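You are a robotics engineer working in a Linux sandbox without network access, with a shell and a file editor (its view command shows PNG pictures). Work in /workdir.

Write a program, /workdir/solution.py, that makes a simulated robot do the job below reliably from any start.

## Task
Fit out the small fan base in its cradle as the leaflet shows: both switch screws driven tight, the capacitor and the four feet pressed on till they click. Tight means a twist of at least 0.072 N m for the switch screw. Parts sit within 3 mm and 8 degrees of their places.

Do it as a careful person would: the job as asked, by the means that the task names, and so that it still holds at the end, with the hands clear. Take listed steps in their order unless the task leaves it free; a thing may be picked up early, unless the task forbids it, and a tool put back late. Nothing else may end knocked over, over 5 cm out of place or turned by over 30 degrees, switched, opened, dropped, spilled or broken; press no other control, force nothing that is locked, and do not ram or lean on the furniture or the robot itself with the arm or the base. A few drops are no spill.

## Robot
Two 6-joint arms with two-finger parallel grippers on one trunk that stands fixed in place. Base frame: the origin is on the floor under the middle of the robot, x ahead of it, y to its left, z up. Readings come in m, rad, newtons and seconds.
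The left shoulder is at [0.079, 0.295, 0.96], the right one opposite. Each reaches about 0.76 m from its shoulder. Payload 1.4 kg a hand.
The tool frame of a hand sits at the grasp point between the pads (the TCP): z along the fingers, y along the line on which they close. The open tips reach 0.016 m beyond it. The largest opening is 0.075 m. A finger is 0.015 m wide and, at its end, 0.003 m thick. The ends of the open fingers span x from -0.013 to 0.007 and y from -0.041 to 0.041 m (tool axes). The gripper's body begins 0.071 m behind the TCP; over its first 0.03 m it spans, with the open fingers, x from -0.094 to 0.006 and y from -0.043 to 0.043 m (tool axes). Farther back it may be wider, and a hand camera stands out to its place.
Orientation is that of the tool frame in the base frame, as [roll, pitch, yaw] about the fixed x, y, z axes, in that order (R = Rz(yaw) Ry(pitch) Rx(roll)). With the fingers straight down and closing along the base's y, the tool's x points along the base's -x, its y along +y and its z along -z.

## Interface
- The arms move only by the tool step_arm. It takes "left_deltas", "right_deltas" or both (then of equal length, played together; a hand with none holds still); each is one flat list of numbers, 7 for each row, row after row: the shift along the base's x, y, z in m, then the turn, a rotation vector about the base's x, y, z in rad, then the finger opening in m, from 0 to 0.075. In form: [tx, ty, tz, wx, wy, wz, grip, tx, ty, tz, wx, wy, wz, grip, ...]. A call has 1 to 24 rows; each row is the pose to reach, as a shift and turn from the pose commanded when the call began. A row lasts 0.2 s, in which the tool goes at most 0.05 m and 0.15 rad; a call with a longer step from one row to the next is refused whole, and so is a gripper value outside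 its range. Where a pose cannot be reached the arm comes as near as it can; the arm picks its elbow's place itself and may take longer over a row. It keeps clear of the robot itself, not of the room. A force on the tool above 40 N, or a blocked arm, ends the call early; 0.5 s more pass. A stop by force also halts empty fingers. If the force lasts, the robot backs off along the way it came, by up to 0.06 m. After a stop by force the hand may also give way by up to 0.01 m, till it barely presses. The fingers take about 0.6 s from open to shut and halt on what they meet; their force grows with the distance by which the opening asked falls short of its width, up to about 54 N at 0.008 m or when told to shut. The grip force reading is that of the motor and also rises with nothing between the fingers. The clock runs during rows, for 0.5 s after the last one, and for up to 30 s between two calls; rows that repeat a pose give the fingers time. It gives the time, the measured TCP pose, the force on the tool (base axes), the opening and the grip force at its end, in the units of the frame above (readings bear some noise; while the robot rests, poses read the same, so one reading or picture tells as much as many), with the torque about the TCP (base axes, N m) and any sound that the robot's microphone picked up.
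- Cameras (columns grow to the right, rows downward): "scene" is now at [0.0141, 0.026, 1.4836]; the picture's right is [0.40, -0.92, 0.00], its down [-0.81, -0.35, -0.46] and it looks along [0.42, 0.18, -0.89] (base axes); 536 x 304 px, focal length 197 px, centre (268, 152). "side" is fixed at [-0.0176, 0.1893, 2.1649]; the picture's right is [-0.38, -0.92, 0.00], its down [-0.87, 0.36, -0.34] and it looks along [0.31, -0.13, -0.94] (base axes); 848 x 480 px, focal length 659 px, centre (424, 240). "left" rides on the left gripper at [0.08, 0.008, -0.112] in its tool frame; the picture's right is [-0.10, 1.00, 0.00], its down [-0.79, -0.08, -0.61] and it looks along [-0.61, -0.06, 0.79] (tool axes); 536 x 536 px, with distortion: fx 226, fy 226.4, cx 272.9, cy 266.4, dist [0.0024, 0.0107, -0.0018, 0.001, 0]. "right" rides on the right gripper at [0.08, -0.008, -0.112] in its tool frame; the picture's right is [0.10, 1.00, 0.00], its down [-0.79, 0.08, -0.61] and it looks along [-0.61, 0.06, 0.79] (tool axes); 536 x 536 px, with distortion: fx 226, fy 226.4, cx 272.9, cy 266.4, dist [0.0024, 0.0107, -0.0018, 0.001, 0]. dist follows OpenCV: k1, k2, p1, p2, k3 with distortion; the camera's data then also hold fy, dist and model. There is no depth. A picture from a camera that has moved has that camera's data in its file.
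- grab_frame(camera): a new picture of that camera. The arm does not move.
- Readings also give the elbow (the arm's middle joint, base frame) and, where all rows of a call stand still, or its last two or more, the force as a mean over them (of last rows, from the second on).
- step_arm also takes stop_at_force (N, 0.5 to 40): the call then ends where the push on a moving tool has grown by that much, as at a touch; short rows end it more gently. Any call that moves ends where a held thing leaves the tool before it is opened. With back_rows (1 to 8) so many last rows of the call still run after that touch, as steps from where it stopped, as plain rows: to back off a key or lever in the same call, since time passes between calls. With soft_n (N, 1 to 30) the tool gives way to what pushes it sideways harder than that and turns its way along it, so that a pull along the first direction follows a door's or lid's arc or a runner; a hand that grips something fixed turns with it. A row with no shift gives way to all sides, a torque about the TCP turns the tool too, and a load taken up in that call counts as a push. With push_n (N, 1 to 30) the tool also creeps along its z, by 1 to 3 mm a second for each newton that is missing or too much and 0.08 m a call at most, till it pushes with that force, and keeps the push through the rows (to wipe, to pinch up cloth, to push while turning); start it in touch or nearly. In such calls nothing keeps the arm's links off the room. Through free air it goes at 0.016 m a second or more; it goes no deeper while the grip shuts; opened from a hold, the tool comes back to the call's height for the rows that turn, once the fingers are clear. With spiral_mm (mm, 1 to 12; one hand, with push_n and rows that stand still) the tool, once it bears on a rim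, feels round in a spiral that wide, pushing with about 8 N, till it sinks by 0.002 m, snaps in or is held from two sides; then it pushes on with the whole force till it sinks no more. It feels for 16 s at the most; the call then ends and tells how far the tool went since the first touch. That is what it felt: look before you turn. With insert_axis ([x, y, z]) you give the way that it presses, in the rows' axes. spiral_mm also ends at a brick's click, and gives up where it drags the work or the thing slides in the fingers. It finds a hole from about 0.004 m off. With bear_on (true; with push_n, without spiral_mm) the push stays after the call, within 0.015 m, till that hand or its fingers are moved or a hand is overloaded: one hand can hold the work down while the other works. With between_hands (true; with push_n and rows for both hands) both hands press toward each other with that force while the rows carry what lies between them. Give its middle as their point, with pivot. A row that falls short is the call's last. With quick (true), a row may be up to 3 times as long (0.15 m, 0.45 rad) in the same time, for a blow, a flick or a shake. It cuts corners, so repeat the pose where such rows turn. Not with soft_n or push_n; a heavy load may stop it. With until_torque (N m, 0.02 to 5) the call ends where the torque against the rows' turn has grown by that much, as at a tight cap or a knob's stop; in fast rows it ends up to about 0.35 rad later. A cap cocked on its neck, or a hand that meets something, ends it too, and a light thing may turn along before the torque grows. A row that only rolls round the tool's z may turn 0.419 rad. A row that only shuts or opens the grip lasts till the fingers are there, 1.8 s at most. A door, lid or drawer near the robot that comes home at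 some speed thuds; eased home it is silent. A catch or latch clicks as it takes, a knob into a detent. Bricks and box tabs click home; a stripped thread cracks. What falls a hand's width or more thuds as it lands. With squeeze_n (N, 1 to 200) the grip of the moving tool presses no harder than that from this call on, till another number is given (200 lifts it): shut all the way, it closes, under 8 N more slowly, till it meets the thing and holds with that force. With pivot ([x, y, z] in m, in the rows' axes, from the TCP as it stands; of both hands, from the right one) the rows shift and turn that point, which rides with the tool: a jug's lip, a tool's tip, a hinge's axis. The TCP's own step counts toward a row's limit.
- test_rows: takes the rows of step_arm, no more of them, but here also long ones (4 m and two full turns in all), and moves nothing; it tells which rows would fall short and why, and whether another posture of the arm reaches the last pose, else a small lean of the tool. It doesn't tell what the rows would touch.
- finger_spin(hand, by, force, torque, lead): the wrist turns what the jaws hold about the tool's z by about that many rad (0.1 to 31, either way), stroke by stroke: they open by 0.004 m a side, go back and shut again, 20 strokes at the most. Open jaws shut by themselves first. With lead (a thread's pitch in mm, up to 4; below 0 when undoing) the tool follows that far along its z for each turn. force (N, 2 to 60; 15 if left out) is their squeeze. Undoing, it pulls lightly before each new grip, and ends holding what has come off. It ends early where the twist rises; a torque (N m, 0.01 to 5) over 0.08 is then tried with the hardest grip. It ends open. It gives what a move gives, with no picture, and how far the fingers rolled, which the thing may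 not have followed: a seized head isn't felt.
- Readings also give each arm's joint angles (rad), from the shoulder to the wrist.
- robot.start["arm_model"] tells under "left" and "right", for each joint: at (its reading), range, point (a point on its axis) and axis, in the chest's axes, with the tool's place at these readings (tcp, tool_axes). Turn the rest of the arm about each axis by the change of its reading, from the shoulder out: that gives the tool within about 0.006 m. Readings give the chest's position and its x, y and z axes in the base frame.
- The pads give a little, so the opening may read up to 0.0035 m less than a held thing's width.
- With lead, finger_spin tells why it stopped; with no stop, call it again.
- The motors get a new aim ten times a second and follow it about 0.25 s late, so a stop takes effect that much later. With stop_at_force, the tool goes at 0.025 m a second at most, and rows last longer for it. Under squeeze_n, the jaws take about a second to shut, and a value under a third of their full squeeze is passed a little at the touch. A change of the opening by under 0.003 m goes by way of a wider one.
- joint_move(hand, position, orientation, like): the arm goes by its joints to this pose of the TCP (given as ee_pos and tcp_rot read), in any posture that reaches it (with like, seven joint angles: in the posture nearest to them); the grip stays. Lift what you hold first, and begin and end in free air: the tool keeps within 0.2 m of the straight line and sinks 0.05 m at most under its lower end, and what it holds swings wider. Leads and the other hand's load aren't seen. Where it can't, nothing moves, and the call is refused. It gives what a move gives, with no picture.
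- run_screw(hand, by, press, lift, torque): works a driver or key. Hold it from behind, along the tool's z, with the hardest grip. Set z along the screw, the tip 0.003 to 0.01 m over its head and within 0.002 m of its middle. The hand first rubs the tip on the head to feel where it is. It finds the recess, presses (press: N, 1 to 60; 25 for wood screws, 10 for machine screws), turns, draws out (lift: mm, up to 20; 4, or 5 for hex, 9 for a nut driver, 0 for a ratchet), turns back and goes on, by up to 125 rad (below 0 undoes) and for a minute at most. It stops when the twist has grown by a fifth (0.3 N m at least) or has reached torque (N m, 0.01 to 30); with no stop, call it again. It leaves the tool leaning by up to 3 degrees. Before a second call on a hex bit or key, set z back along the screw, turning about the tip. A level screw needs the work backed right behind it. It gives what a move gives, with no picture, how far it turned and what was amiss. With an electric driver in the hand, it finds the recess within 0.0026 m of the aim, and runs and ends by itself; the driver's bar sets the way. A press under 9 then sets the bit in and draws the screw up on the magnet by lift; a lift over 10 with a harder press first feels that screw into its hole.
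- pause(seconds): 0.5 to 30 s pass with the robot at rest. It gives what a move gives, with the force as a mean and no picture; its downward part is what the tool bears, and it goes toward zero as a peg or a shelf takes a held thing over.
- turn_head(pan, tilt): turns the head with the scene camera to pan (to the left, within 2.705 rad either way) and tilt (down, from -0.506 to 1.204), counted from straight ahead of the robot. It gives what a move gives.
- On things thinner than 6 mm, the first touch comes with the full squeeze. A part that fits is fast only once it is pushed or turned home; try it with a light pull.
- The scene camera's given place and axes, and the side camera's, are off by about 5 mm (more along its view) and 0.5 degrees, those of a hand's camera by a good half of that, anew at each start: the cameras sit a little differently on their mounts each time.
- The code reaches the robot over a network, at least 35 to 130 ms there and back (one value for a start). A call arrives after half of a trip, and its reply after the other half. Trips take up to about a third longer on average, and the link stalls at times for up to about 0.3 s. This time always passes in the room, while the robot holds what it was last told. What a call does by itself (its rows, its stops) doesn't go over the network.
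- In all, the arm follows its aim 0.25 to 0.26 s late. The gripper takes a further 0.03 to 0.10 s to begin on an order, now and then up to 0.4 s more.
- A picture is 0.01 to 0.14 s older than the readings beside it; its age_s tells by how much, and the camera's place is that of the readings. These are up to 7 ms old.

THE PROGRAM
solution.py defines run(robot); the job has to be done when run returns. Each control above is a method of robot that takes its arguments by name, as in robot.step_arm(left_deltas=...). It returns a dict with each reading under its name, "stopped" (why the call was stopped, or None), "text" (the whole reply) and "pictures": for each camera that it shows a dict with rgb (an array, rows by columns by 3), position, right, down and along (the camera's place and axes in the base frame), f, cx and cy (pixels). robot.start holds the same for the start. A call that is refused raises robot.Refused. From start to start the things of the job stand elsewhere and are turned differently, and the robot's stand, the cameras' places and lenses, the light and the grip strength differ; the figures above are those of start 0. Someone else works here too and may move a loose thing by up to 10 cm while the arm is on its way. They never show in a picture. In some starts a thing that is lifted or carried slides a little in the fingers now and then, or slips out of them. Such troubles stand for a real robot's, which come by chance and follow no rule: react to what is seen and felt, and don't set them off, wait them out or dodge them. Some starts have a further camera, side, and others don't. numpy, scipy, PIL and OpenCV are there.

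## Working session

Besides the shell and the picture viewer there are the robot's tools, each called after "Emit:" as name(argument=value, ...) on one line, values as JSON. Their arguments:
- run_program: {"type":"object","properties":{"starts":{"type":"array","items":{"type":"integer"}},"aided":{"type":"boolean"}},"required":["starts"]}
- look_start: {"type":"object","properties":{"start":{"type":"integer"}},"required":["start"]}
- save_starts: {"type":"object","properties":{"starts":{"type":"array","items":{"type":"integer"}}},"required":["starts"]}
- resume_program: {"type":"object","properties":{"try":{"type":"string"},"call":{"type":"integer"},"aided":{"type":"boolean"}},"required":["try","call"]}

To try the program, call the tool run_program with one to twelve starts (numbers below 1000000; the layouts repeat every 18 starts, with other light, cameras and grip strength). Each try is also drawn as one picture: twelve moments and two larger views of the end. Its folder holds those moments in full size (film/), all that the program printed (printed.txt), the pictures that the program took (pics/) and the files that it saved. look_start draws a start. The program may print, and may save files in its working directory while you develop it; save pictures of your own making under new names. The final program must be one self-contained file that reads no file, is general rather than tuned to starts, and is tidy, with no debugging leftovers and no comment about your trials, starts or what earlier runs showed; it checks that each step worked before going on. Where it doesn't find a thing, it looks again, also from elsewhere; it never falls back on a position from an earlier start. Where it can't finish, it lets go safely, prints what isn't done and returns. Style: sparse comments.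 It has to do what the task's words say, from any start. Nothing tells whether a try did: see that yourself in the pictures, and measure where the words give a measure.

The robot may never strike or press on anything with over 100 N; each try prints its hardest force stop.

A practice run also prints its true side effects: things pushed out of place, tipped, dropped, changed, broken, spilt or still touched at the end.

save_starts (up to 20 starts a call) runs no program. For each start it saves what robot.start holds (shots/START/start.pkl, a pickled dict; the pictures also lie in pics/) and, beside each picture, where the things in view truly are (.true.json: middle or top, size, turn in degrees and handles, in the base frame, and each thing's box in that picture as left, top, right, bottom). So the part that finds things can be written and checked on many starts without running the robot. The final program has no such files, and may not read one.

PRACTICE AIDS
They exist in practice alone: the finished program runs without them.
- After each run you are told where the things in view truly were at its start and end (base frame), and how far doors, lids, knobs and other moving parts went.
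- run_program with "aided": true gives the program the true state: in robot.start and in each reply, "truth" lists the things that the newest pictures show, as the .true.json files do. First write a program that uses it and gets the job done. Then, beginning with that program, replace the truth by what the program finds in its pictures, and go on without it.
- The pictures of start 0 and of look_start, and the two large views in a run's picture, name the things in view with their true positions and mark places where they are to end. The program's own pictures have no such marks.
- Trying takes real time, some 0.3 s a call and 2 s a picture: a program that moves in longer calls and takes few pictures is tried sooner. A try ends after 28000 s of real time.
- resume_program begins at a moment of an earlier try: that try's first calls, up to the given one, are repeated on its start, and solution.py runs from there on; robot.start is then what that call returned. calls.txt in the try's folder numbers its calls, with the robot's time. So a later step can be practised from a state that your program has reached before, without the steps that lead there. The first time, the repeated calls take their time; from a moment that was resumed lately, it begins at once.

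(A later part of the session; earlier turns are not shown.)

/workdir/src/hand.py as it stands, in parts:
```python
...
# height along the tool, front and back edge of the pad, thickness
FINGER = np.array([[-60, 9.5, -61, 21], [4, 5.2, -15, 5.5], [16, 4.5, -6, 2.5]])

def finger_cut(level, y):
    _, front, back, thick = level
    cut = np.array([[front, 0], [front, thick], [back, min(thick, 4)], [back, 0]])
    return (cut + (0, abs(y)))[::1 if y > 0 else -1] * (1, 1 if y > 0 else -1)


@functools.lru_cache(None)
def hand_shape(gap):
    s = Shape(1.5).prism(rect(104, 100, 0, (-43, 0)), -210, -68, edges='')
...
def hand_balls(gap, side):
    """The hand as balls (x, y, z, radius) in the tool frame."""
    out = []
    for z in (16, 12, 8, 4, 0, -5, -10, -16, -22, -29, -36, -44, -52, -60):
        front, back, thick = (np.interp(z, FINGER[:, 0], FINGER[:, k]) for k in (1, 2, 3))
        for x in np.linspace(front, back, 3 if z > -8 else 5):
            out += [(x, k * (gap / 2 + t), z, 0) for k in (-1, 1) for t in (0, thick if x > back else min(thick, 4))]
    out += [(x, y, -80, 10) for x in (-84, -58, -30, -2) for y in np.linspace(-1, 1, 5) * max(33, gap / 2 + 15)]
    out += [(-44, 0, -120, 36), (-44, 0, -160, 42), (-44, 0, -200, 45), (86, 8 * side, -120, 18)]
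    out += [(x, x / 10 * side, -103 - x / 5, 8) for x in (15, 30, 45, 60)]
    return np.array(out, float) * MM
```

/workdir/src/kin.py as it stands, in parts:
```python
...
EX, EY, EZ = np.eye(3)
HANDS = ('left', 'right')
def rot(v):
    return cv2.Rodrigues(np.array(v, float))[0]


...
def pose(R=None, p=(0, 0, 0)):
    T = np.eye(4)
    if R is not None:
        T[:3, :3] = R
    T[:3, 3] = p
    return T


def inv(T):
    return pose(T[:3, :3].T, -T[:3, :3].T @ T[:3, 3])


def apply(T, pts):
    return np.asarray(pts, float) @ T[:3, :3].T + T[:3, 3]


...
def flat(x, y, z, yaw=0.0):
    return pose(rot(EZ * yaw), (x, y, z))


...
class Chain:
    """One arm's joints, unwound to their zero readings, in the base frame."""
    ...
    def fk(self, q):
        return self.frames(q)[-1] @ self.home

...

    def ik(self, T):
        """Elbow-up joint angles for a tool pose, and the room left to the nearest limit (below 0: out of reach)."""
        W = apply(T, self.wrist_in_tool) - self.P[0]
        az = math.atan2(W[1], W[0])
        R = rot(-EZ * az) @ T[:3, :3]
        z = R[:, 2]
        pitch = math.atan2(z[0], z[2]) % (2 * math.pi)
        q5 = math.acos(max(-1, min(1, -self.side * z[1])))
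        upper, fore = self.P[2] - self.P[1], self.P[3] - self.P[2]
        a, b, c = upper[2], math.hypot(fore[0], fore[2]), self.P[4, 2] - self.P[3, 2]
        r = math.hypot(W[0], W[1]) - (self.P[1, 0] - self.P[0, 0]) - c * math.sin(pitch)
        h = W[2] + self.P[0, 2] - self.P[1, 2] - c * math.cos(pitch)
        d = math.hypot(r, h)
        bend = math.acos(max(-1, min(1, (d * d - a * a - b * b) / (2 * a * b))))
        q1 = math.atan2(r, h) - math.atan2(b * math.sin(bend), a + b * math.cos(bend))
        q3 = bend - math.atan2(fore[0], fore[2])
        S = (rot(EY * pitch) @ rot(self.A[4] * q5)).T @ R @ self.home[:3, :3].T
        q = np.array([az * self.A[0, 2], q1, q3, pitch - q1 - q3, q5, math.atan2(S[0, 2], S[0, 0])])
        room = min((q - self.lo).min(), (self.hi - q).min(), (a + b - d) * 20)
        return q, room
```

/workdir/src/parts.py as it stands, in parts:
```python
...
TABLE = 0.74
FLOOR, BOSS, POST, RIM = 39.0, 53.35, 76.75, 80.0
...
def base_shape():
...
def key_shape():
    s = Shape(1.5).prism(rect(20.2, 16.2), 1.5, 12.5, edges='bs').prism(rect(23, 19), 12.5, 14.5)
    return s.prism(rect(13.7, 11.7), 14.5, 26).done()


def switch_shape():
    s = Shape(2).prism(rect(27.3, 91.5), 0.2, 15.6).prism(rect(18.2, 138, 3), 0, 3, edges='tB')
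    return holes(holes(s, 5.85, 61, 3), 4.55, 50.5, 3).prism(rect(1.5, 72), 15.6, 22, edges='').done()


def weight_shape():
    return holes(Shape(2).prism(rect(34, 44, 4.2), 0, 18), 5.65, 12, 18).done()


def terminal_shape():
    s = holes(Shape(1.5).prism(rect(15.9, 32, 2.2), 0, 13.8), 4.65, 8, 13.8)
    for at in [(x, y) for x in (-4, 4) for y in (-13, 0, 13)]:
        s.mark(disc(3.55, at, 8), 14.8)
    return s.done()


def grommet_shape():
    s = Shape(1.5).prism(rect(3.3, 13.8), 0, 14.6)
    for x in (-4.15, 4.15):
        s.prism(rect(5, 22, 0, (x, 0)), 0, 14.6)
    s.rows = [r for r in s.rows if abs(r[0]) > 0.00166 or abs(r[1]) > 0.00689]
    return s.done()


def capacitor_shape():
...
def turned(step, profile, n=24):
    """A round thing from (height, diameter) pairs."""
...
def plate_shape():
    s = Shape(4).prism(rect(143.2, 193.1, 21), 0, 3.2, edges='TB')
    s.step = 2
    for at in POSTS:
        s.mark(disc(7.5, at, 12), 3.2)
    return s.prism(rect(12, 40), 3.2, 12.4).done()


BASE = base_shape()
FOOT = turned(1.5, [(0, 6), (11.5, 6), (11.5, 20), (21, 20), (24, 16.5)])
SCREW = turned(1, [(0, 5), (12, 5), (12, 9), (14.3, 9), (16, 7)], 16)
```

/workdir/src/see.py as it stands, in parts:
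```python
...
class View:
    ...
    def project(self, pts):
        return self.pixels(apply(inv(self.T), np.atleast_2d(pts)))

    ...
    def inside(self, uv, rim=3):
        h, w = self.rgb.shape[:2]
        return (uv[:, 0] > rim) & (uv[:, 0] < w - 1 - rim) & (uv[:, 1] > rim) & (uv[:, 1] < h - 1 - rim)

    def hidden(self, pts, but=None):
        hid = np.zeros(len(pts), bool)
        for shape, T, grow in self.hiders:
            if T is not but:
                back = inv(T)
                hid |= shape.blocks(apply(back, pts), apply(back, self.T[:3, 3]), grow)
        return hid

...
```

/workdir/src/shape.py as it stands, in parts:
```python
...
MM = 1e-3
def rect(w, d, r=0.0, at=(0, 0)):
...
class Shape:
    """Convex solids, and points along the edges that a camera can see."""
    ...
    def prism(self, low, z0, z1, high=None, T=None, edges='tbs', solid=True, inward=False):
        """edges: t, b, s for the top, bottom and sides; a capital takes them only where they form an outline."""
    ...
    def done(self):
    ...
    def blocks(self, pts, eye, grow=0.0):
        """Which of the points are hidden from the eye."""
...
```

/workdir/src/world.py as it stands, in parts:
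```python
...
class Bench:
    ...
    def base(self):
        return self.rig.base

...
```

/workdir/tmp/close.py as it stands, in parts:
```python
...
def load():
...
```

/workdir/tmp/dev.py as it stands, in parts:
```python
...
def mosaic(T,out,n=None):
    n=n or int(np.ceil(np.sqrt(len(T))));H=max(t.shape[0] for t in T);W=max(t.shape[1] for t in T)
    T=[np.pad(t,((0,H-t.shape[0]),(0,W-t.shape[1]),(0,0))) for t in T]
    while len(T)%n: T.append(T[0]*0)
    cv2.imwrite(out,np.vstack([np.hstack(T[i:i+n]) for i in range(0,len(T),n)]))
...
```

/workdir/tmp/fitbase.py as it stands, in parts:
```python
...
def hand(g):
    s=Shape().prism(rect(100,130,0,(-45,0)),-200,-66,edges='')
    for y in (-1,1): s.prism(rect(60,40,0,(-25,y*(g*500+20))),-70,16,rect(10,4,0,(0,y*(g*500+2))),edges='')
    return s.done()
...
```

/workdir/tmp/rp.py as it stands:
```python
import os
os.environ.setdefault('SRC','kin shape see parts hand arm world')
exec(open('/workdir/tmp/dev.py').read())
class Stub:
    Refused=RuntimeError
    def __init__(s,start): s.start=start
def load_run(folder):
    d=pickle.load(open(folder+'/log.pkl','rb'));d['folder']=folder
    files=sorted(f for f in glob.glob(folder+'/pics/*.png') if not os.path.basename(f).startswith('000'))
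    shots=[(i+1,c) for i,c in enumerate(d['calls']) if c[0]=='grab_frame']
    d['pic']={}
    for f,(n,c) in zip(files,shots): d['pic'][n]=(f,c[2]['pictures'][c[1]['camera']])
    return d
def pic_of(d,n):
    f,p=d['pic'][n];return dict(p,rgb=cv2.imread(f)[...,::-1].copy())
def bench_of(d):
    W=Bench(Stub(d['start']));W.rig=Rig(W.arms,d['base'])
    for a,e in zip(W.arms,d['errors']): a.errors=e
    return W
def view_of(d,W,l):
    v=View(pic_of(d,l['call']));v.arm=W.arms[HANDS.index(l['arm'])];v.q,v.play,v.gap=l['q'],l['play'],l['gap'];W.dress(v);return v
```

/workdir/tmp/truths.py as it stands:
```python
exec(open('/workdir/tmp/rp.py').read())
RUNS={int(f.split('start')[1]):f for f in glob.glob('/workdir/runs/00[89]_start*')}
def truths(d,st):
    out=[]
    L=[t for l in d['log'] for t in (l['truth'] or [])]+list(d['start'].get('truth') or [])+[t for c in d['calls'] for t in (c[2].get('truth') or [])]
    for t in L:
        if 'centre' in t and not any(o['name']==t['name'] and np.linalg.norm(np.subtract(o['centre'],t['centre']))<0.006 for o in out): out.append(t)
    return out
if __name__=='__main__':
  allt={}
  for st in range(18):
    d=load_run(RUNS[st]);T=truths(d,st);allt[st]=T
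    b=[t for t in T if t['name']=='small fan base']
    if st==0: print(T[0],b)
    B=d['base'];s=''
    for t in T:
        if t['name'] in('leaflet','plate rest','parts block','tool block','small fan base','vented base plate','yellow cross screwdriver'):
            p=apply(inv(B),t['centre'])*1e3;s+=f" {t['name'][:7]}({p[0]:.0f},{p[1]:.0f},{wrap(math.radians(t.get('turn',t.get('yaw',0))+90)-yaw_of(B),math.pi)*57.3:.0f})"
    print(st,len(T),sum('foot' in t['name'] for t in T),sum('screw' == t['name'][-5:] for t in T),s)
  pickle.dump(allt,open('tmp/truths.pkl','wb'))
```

View /workdir/tmp/a.png

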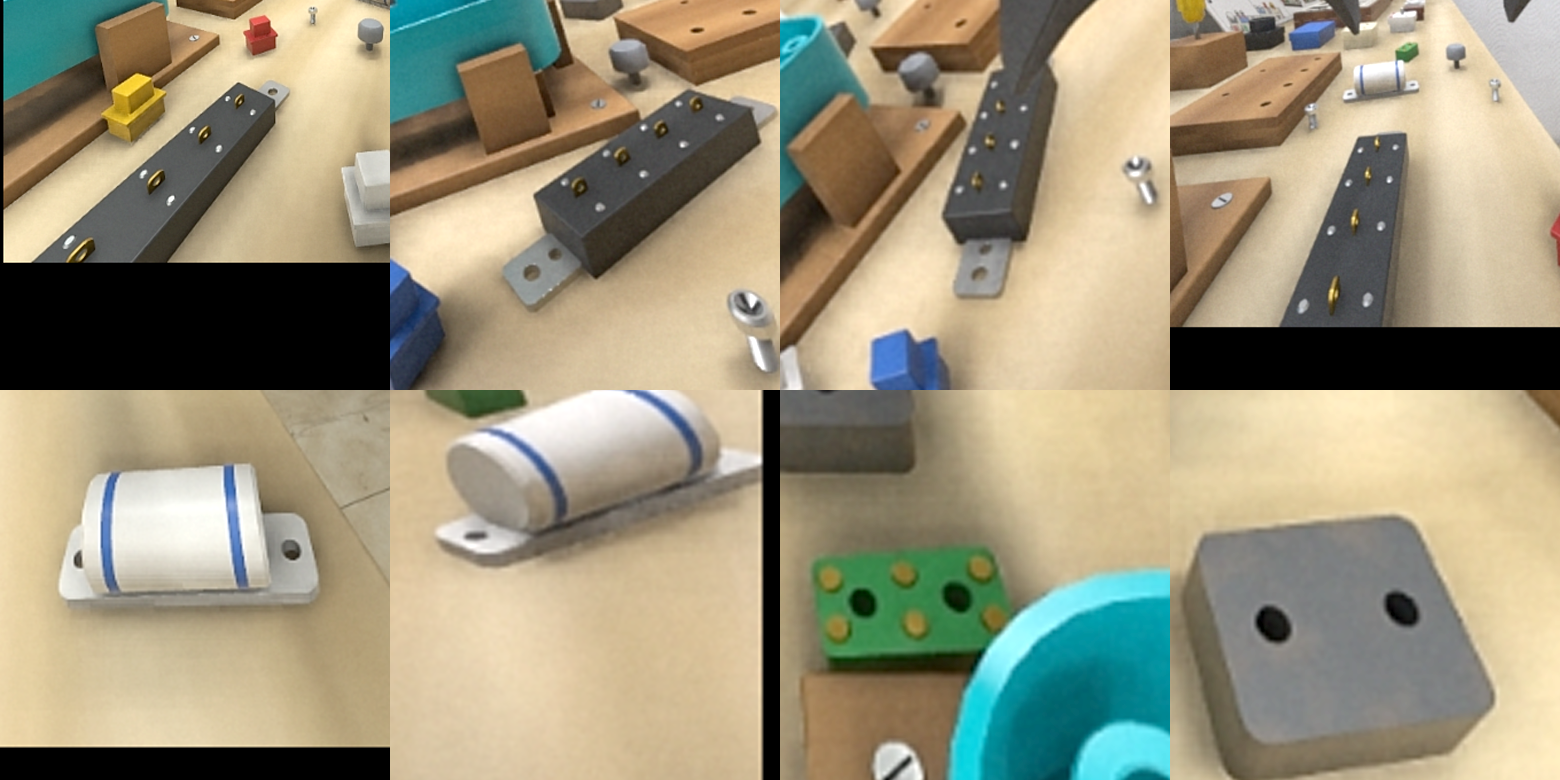

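```bash
cd /workdir && python - <<'E'
s=open('src/kin.py').read()
a=s.index('    def ik(self, T):')
s=s[:a]+'''    def ik(self, T):
        """Elbow-up joint angles for tool poses, and the room left to the nearest limit (below 0: out of reach)."""
        R = T[..., :3, :3]
        W = R @ self.wrist_in_tool + T[..., :3, 3] - self.P[0]
        az = np.arctan2(W[..., 1], W[..., 0])
        cos, sin = np.cos(az)[..., None], np.sin(az)[..., None]
        ahead, aside, up = cos * R[..., 0, :] + sin * R[..., 1, :], cos * R[..., 1, :] - sin * R[..., 0, :], R[..., 2, :]
        pitch = np.arctan2(ahead[..., 2], up[..., 2]) % (2 * math.pi)
        upper, fore = self.P[2] - self.P[1], self.P[3] - self.P[2]
        a, b, c = upper[2], math.hypot(fore[0], fore[2]), self.P[4, 2] - self.P[3, 2]
        r = np.hypot(W[..., 0], W[..., 1]) - (self.P[1, 0] - self.P[0, 0]) - c * np.sin(pitch)
        h = W[..., 2] + self.P[0, 2] - self.P[1, 2] - c * np.cos(pitch)
        d = np.hypot(r, h)
        bend = np.arccos(np.clip((d * d - a * a - b * b) / (2 * a * b), -1, 1))
        shoulder = np.arctan2(r, h) - np.arctan2(b * np.sin(bend), a + b * np.cos(bend))
        elbow = bend - math.atan2(fore[0], fore[2])
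        S = (np.cos(pitch)[..., None] * ahead - np.sin(pitch)[..., None] * up) @ self.home[:3, :3].T
        swing = np.arccos(np.clip(-self.side * aside[..., 2], -1, 1))
        q = np.stack([az * self.A[0, 2], shoulder, elbow, pitch - shoulder - elbow, swing, np.arctan2(S[..., 2], S[..., 0])], -1)
        return q, np.minimum(np.minimum(q - self.lo, self.hi - q).min(-1), (a + b - d) * 20)
'''
open('src/kin.py','w').write(s)

s=open('src/hand.py').read()
s=s.replace("FINGER = np.array([[-60, 9.5, -61, 21], [4, 5.2, -15, 5.5], [16, 4.5, -6, 2.5]])","FINGER = np.array([[-60, 10, -58, 23], [-36, 7.7, -41.9, 15.9], [-6, 4.8, -22.5, 7], [11, 6.3, -10.2, 3.4], [16, 5.75, -4.3, 2.5]])")
s=s.replace('''@functools.lru_cache(None)
def hand_shape(gap):''','''def finger_outline(gap):
    s = Shape(1.5, -np.ones(3))
    for y in (-gap / 2 - 0.3, gap / 2 + 0.3):
        for a, b in zip(FINGER[1:], FINGER[2:]):
            s.prism(finger_cut(a, y), a[0], b[0], finger_cut(b, y), edges='ST' if b[0] == 16 else 'S')
    return s.done()


@functools.lru_cache(None)
def hand_shape(gap):''')
s=s.replace("for z in (16, 12, 8, 4, 0, -5, -10, -16, -22, -29, -36, -44, -52, -60):","for z in (16, 11, 6, 0, -6, -13, -20, -28, -36, -47, -60):")
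open('src/hand.py','w').write(s)

s=open('src/parts.py').read()
s=s.replace("s = Shape(1.5).prism(rect(3.3, 13.8), 0, 14.6)","s = Shape(1.5).prism(rect(3.3, 13.8), 4, 14.6, edges='ts')")
s=s.replace('''BASE = base_shape()''','''def cradle_shape():
    s = Shape().prism(rect(186, 238), 0, 8, edges='').prism(rect(140, 190, 20), 8, FLOOR, edges='')
    for k in (-1, 1):
        s.prism(rect(50, 10, 0, (0, k * 107.5)), 8, 54, edges='')
        for y in (-58, 58):
            s.prism(rect(10, 34, 0, (k * 82.5, y)), 8, 54, edges='')
    return s.done()


BASE, CRADLE = base_shape(), cradle_shape()
DRIVER = turned(2, [(0, 1.5), (5, 5), (55, 5), (55, 15), (61, 23), (128, 23), (131, 19)], 16)
TOOL_BLOCK = Shape(3).prism(rect(60, 60), 0, 46).done()
PARTS_BLOCK = Shape(4).prism(rect(80, 135), 0, 20).done()''')
open('src/parts.py','w').write(s)
E
cat > tmp/t.py <<'E'
exec(open('/workdir/tmp/rp.py').read())
st=pickle.load(open('shots/0/start.pkl','rb'))
for h in HANDS:
    c=Chain(st,h);rng=np.random.default_rng(0)
    Q=np.array([0,.5,1.3,1,1.5,0])+rng.uniform(-.6,.6,(50,6));T=np.array([c.fk(q) for q in Q])
    t=time.time();q,r=c.ik(T);t1=time.time();print(abs(q-Q).max(),abs(c.ik(T[3])[0]-Q[3]).max(),t1-t,time.time()-t1)
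E
python tmp/t.py; grep -n "PARTS\|plate rest" -r tmp/*.py | head -3; python - <<'E'
import pickle
T=pickle.load(open('/workdir/tmp/truths.pkl','rb'))
for st in (7,8,10,17,0,2):
    print(st,[(t['name'][:12],t['centre'],t['size'],t['yaw'],t['tilt']) for t in T[st] if t.get('tilt',0)>1 or t['name'] in('plate rest',)])
E
```

```text
7.771561172376096e-15 9.992007221626409e-16 0.0003294944763183594 0.00011348724365234375
8.43769498715119e-15 2.7755575615628914e-15 0.00020265579223632812 8.940696716308594e-05
tmp/truths.py:17:        if t['name'] in('leaflet','plate rest','parts block','tool block','small fan base','vented base plate','yellow cross screwdriver'):
7 [('push-in foot', [0.684, -0.014, 0.748], [0.02, 0.02, 0.024], 56.0, 58), ('push-in foot', [0.683, -0.176, 0.75], [0.02, 0.02, 0.024], 119.0, 90), ('plate rest', [0.625, 0.365, 0.746], [0.1, 0.16, 0.012], -90.0, 0)]
8 [('switch screw', [0.405, -0.145, 0.743], [0.009, 0.009, 0.016], -23.0, 78)]
10 [('push-in foot', [0.554, -0.04, 0.752], [0.02, 0.02, 0.024], 137.0, 180)]
17 [('switch screw', [0.475, -0.087, 0.743], [0.009, 0.009, 0.016], -170.0, 78), ('plate rest', [0.575, 0.265, 0.746], [0.1, 0.16, 0.012], -90.0, 0)]
0 [('vented base ', [0.572, 0.422, 0.758], [0.193, 0.143, 0.012], -69.0, 6), ('plate rest', [0.575, 0.365, 0.746], [0.1, 0.16, 0.012], -90.0, 0)]
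2 [('vented base ', [0.248, 0.639, 0.757], [0.193, 0.143, 0.012], 67.0, 6), ('plate rest', [0.29, 0.594, 0.746], [0.1, 0.16, 0.012], -45.0, 0)]
```

```bash
cd /workdir && cat > tmp/col.py <<'E'
__name__='x'
exec(open('/workdir/tmp/truths.py').read())
TR=pickle.load(open('tmp/truths.pkl','rb'))
def true_base(st):
    t=[t for t in TR[st] if t['name']=='small fan base'][0];return flat(t['centre'][0],t['centre'][1],TABLE,math.radians(t['yaw']+90))
def lab(v):
    L=np.log(v.img+6);return np.stack([L[...,0]-L[...,1],L[...,2]-L[...,1],L[...,1]],-1)
rows={};tabs=[]
for st in range(0,18):
    d=load_run(RUNS[st]);W=bench_of(d);M=W.base@inv(true_base(st))
    for l in d['log']:
        if l['tag']!='survey': continue
        v=view_of(d,W,l);F=lab(v)
        g=apply(W.base,[(x,y,0) for x in np.arange(-.2,.15,.01) for y in np.arange(-.4,.3,.01) if abs(x)>.1 or abs(y)>.13])
        uv=v.project(g);ok=v.inside(uv)&(apply(inv(v.T),g)[:,2]>0.02);ok[ok]=~v.hidden(g[ok])
        if ok.sum()<50: continue
        S=F[uv[ok,1].astype(int),uv[ok,0].astype(int)];t=np.median(S,0);n=np.linalg.norm((S-t)[:,:2],axis=1)<.1;t=np.median(S[n],0)
        tabs.append(np.r_[st,l['arm']=='left',t,np.std(S[n],0),np.log(np.median(v.rgb[uv[ok,1].astype(int),uv[ok,0].astype(int),1]))])
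        for th in TR[st]:
            c=apply(M,th['centre'])+[0,0,min(th['size'][2]*.25,.01)]
            if th['name'].endswith('driver'): c=c+[0,0,0.02]
            X=apply(inv(v.T),c);uv=v.project(c)
            if X[2]>0 and np.linalg.norm(X)<.33 and v.inside(uv,8)[0] and not v.hidden(c[None])[0] and not BASE.blocks(apply(inv(W.base),c[None]),apply(inv(W.base),v.T[:3,3]),.005)[0]:
                x,y=uv[0].astype(int);rows.setdefault(th['name'],[]).append(np.median(F[y-2:y+3,x-2:x+3].reshape(-1,3),0)-t)
tabs=np.array(tabs)
for st in range(0,18,3):
    for a in (0,1):
        s=tabs[(tabs[:,0]==st)&(tabs[:,1]==a)];print(st,a,s[:,2:].mean(0),s[:,[2,3,4,8]].std(0))
for k,r in rows.items():
    r=np.array(r);print(k.ljust(26),len(r),np.percentile(r,[10,50,90],axis=0).T.round(2).tolist())
E
python tmp/col.py
```

```text
0 0 [ 0.12 -0.22  5.08  0.01  0.03  0.14  5.04] [0.   0.01 0.04 0.05]
0 1 [ 0.1  -0.18  4.92  0.01  0.03  0.18  4.87] [0.05 0.09 0.28 0.24]
3 0 [ 0.1  -0.23  5.09  0.02  0.03  0.16  5.02] [0.   0.01 0.04 0.03]
3 1 [ 0.13 -0.27  5.05  0.02  0.03  0.19  4.86] [0.   0.01 0.03 0.05]
6 0 [ 0.11 -0.19  5.07  0.02  0.03  0.17  5.05] [0.   0.01 0.03 0.11]
6 1 [ 0.09 -0.2   5.07  0.02  0.03  0.2   4.84] [0.   0.   0.05 0.02]
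9 0 [ 0.09 -0.24  5.14  0.02  0.03  0.26  5.03] [0.   0.   0.01 0.08]
9 1 [ 0.1  -0.26  5.09  0.02  0.03  0.21  4.8 ] [0.   0.01 0.04 0.06]
12 0 [ 0.16 -0.26  5.01  0.02  0.03  0.21  5.01] [0.   0.01 0.06 0.07]
12 1 [ 0.17 -0.26  4.98  0.02  0.03  0.23  4.83] [0.   0.01 0.03 0.09]
15 0 [ 0.1  -0.22  5.08  0.02  0.03  0.21  5.08] [0.   0.01 0.03 0.06]
15 1 [ 0.14 -0.22  4.93  0.02  0.03  0.25  4.72] [0.04 0.09 0.3  0.29]
piano switch               27 [[-0.12, -0.11, -0.1], [0.21, 0.24, 0.25], [-0.84, -0.71, -0.61]]
run capacitor              16 [[-0.13, -0.1, -0.09], [0.18, 0.2, 0.22], [0.2, 0.27, 0.37]]
small fan base             31 [[-1.51, -1.09, -0.62], [0.29, 0.32, 0.35], [-0.27, -0.02, 0.13]]
vented base plate          11 [[-0.13, -0.01, 0.0], [-0.0, 0.0, 0.26], [-0.84, 0.02, 0.06]]
plate rest                 2 [[-0.11, -0.06, -0.01], [0.02, 0.12, 0.22], [-0.66, -0.35, -0.04]]
yellow piano key           15 [[0.04, 0.08, 0.1], [-0.79, -0.57, -0.32], [0.0, 0.12, 0.16]]
terminal block             10 [[-0.59, -0.5, -0.34], [-0.35, -0.23, -0.04], [-0.22, -0.01, 0.08]]
push-in foot               64 [[-0.14, -0.13, -0.12], [0.23, 0.25, 0.27], [-0.27, -0.12, -0.0]]
ballast weight             7 [[-0.13, -0.12, -0.12], [0.23, 0.24, 0.27], [-0.59, -0.45, -0.37]]
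three-pin socket           20 [[-0.13, -0.08, -0.06], [0.09, 0.1, 0.14], [0.27, 0.32, 0.34]]
yellow cross screwdriver   16 [[0.12, 0.12, 0.14], [-1.46, -1.17, -0.99], [-0.45, -0.43, -0.31]]
red piano key              12 [[0.53, 0.67, 0.77], [0.18, 0.21, 0.24], [-0.85, -0.69, -0.46]]
blue piano key             13 [[-0.49, -0.43, -0.4], [0.65, 0.69, 0.73], [-0.46, -0.33, -0.23]]
switch screw               18 [[-0.12, -0.1, -0.05], [0.12, 0.2, 0.24], [-0.3, 0.08, 0.22]]
parts block                7 [[0.17, 0.18, 0.18], [-0.1, -0.09, -0.06], [-0.56, -0.5, -0.39]]
white piano key            13 [[-0.12, -0.1, -0.03], [0.04, 0.21, 0.22], [0.2, 0.31, 0.98]]
leaflet                    5 [[-0.1, -0.09, -0.08], [0.17, 0.18, 0.19], [-0.93, -0.84, 0.07]]
cord grommet               6 [[-0.13, -0.11, -0.1], [0.22, 0.25, 0.26], [-1.05, -0.98, -0.94]]
brass thumb nut            1 [[0.08, 0.08, 0.08], [-0.52, -0.52, -0.52], [0.01, 0.01, 0.01]]
fan regulator              1 [[-0.1, -0.1, -0.1], [0.21, 0.21, 0.21], [0.27, 0.27, 0.27]]
tool block                 1 [[0.18, 0.18, 0.18], [-0.12, -0.12, -0.12], [-0.62, -0.62, -0.62]]
```

```bash
cd /workdir && cat > src/kinds.py <<'E'


# ---------------------------------------------------------------- how the parts look, lie and can be held

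BENCH, MAT, GREY, RED, YELLOW, BLUE, GREEN, WOOD, TEAL = range(9)
# log(red / green) and log(blue / green) of each colour, less those of the bench top
HUES = np.array([[0, 0], [-0.3, 0.09], [-0.11, 0.22], [0.6, 0.2], [0.08, -0.6], [-0.4, 0.65], [-0.45, -0.22], [0.18, -0.1], [-0.8, 0.32]])


class Kind:
    """holds: (point, closing axis, width, cost). turns: how many turns about z leave it the same."""

    def __init__(self, shape, colour, shade, turns, holds=(), depths=(3, 6, 10), tips=None):
        self.shape, self.colour, self.shade, self.holds, self.depths = shape, colour, shade, holds, depths
        self.turns = np.array([flat(0, 0, 0, 2 * math.pi * k / turns) for k in range(turns)])
        self.round = turns > 4
        self.middle = (shape.hull.max(0) + shape.hull.min(0)) / 2
        self.rests = [self.resting(rot(np.radians(tip))) for tip in [(0, 0, 0)] + (tips or [])]

    def resting(self, R):
        at = R @ self.middle
        return pose(R, (-at[0], -at[1], -(self.shape.hull @ R[2]).min()))

    @functools.cached_property
    def grips(self):
        """The tool's poses in the part's frame, with the width held and a cost."""
        found = []
        for point, axis, width, cost in self.holds:
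            balls = hand_balls(round(width + 2), 0)
            for angle in np.radians(np.arange(0, 360, 8)):
                z = rot(axis * angle) @ (-EZ if axis[2] == 0 else EX)
                R = np.c_[np.cross(axis, z), axis, z]
                for depth in self.depths:
                    pad = [np.interp(16 - depth, FINGER[:, 0], (FINGER[:, 1] + FINGER[:, 2]) / 2), 0, 16 - depth]
                    G = pose(R, (np.array(point) - R @ pad) * MM)
                    clear = (self.shape.depth(apply(G, balls[:, :3])) - balls[:, 3]).min()
                    if clear > 0.0005:
                        found.append((G, width * MM, cost + 0.8 * (1 - depth / self.depths[-1]) ** 2))
        return [np.array(column) for column in zip(*found)]


SIDES = [(90, 0, 0), (0, 90, 0), (180, 0, 0)]
KEY_HOLDS = [((0, 0, 21.5), EY, 11.7, 0), ((0, 0, 21.5), EX, 13.7, 0), ((0, 0, 5.5), EY, 16.2, 1), ((0, 0, 5.5), EX, 20.2, 1)]
KEY_SHAPE = key_shape()
KINDS = {name + ' key': Kind(KEY_SHAPE, colour, shade, 2, KEY_HOLDS, (3, 4.5), [(83, 0, 0), (105, 0, 0), (0, 83, 0), (0, 109, 0), (180, 0, 0)])
         for name, colour, shade in (('red', RED, -0.6), ('white', GREY, 0.2), ('yellow', YELLOW, 0), ('blue', BLUE, -0.4))}
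KINDS.update({
    'switch': Kind(switch_shape(), GREY, -0.7, 2, [((0, y, 9), EX, 27.3, abs(y) / 40) for y in (0, -15, 15, -30, 30)]
                   + [((7, 0, 7.8), EZ * k, 15.6, 1) for k in (-1, 1)], (3, 6), [(0, 90, 0), (0, 155, 0)]),
    'screw': Kind(SCREW, GREY, 0, 24, [((0, 0, 13.2), EY, 9, 0)], (1.5, 3.5, 6), [(0, 80, 0), (0, 180, 0)]),
    'capacitor': Kind(capacitor_shape(), GREY, 0.15, 2, [((0, 0, 14.5), EX, 24, 0), ((0, 0, 18), EY, 42, 0)], (3, 6), [(0, 102, 0)]),
    'terminal': Kind(terminal_shape(), GREEN, -0.1, 2, [((0, 0, 9), EY, 32, 0), ((0, 0, 9), EX, 15.9, 0)]
                     + [((0, 0, 7), EZ * k, 14.8, 1) for k in (-1, 1)], (3, 6), SIDES),
    'weight': Kind(weight_shape(), GREY, -0.5, 2, [((0, 0, 11), EY, 44, 0), ((0, 0, 11), EX, 34, 0)]
                   + [((0, 0, 9), EZ * k, 18, 1) for k in (-1, 1)], (4, 8), SIDES[:2]),
    'grommet': Kind(grommet_shape(), GREY, -1.0, 2, [((0, 0, 9), EX, 13.3, 0), ((0, 0, 11), EY, 22, 0)]
                    + [((0, 0, 7.3), EZ * k, 14.6, 1) for k in (-1, 1)], (2, 4, 6), SIDES),
    'plate': Kind(plate_shape(), GREY, -0.7, 2, [((0, 0, 9), EX, 12, 0), ((0, 0, 9), EY, 40, 0.3)], (2, 3.5)),
    'foot': Kind(FOOT, GREY, -0.15, 24, [((0, 0, 17), EY, 20, 0)], (2, 4, 8), [(0, 58.7, 0), (0, 90, 0), (0, 180, 0)]),
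    'driver': Kind(DRIVER, YELLOW, -0.4, 24, [((0, 0, z), EY, 23, 0) for z in (118, 105)], (12, 20), [(0, 96, 0)]),
    'parts block': Kind(PARTS_BLOCK, WOOD, -0.5, 2),
})
E
cat > tmp/lab.py <<'E'
import os;os.environ['SRC']='kin shape see parts hand kinds arm world'
__name__='x'
exec(open('/workdir/tmp/truths.py').read())
def labels(v):
    L=np.log(v.img+6);F=np.stack([L[...,0]-L[...,1],L[...,2]-L[...,1]],-1);t=np.array([0.12,-0.23]);S=F[::4,::4][L[::4,::4,1]>4.5]
    for r in (0.12,0.08,0.06,0.06): t=np.median(S[np.linalg.norm(S-t,axis=1)<r],0)
    return cdist((F-t).reshape(-1,2),HUES).argmin(1).reshape(F.shape[:2])
PAL=np.array([(200,230,240),(150,200,150),(90,90,90),(0,0,255),(0,255,255),(255,0,0),(0,160,0),(40,100,180),(200,200,0)],np.uint8)
T=[]
for st,k in ((0,4),(10,13),(7,14)):
    d=load_run(RUNS[st]);W=bench_of(d);v=view_of(d,W,d['log'][k]);t=time.time();l=labels(v);print(time.time()-t)
    T+=[v.rgb[::-1,::-1,::-1],PAL[l][::-1,::-1]]
mosaic(T[::2]+T[1::2],'tmp/a.png',3)
E
python tmp/lab.py
```

```text
0.045105695724487305
0.04994010925292969
0.04632735252380371
```

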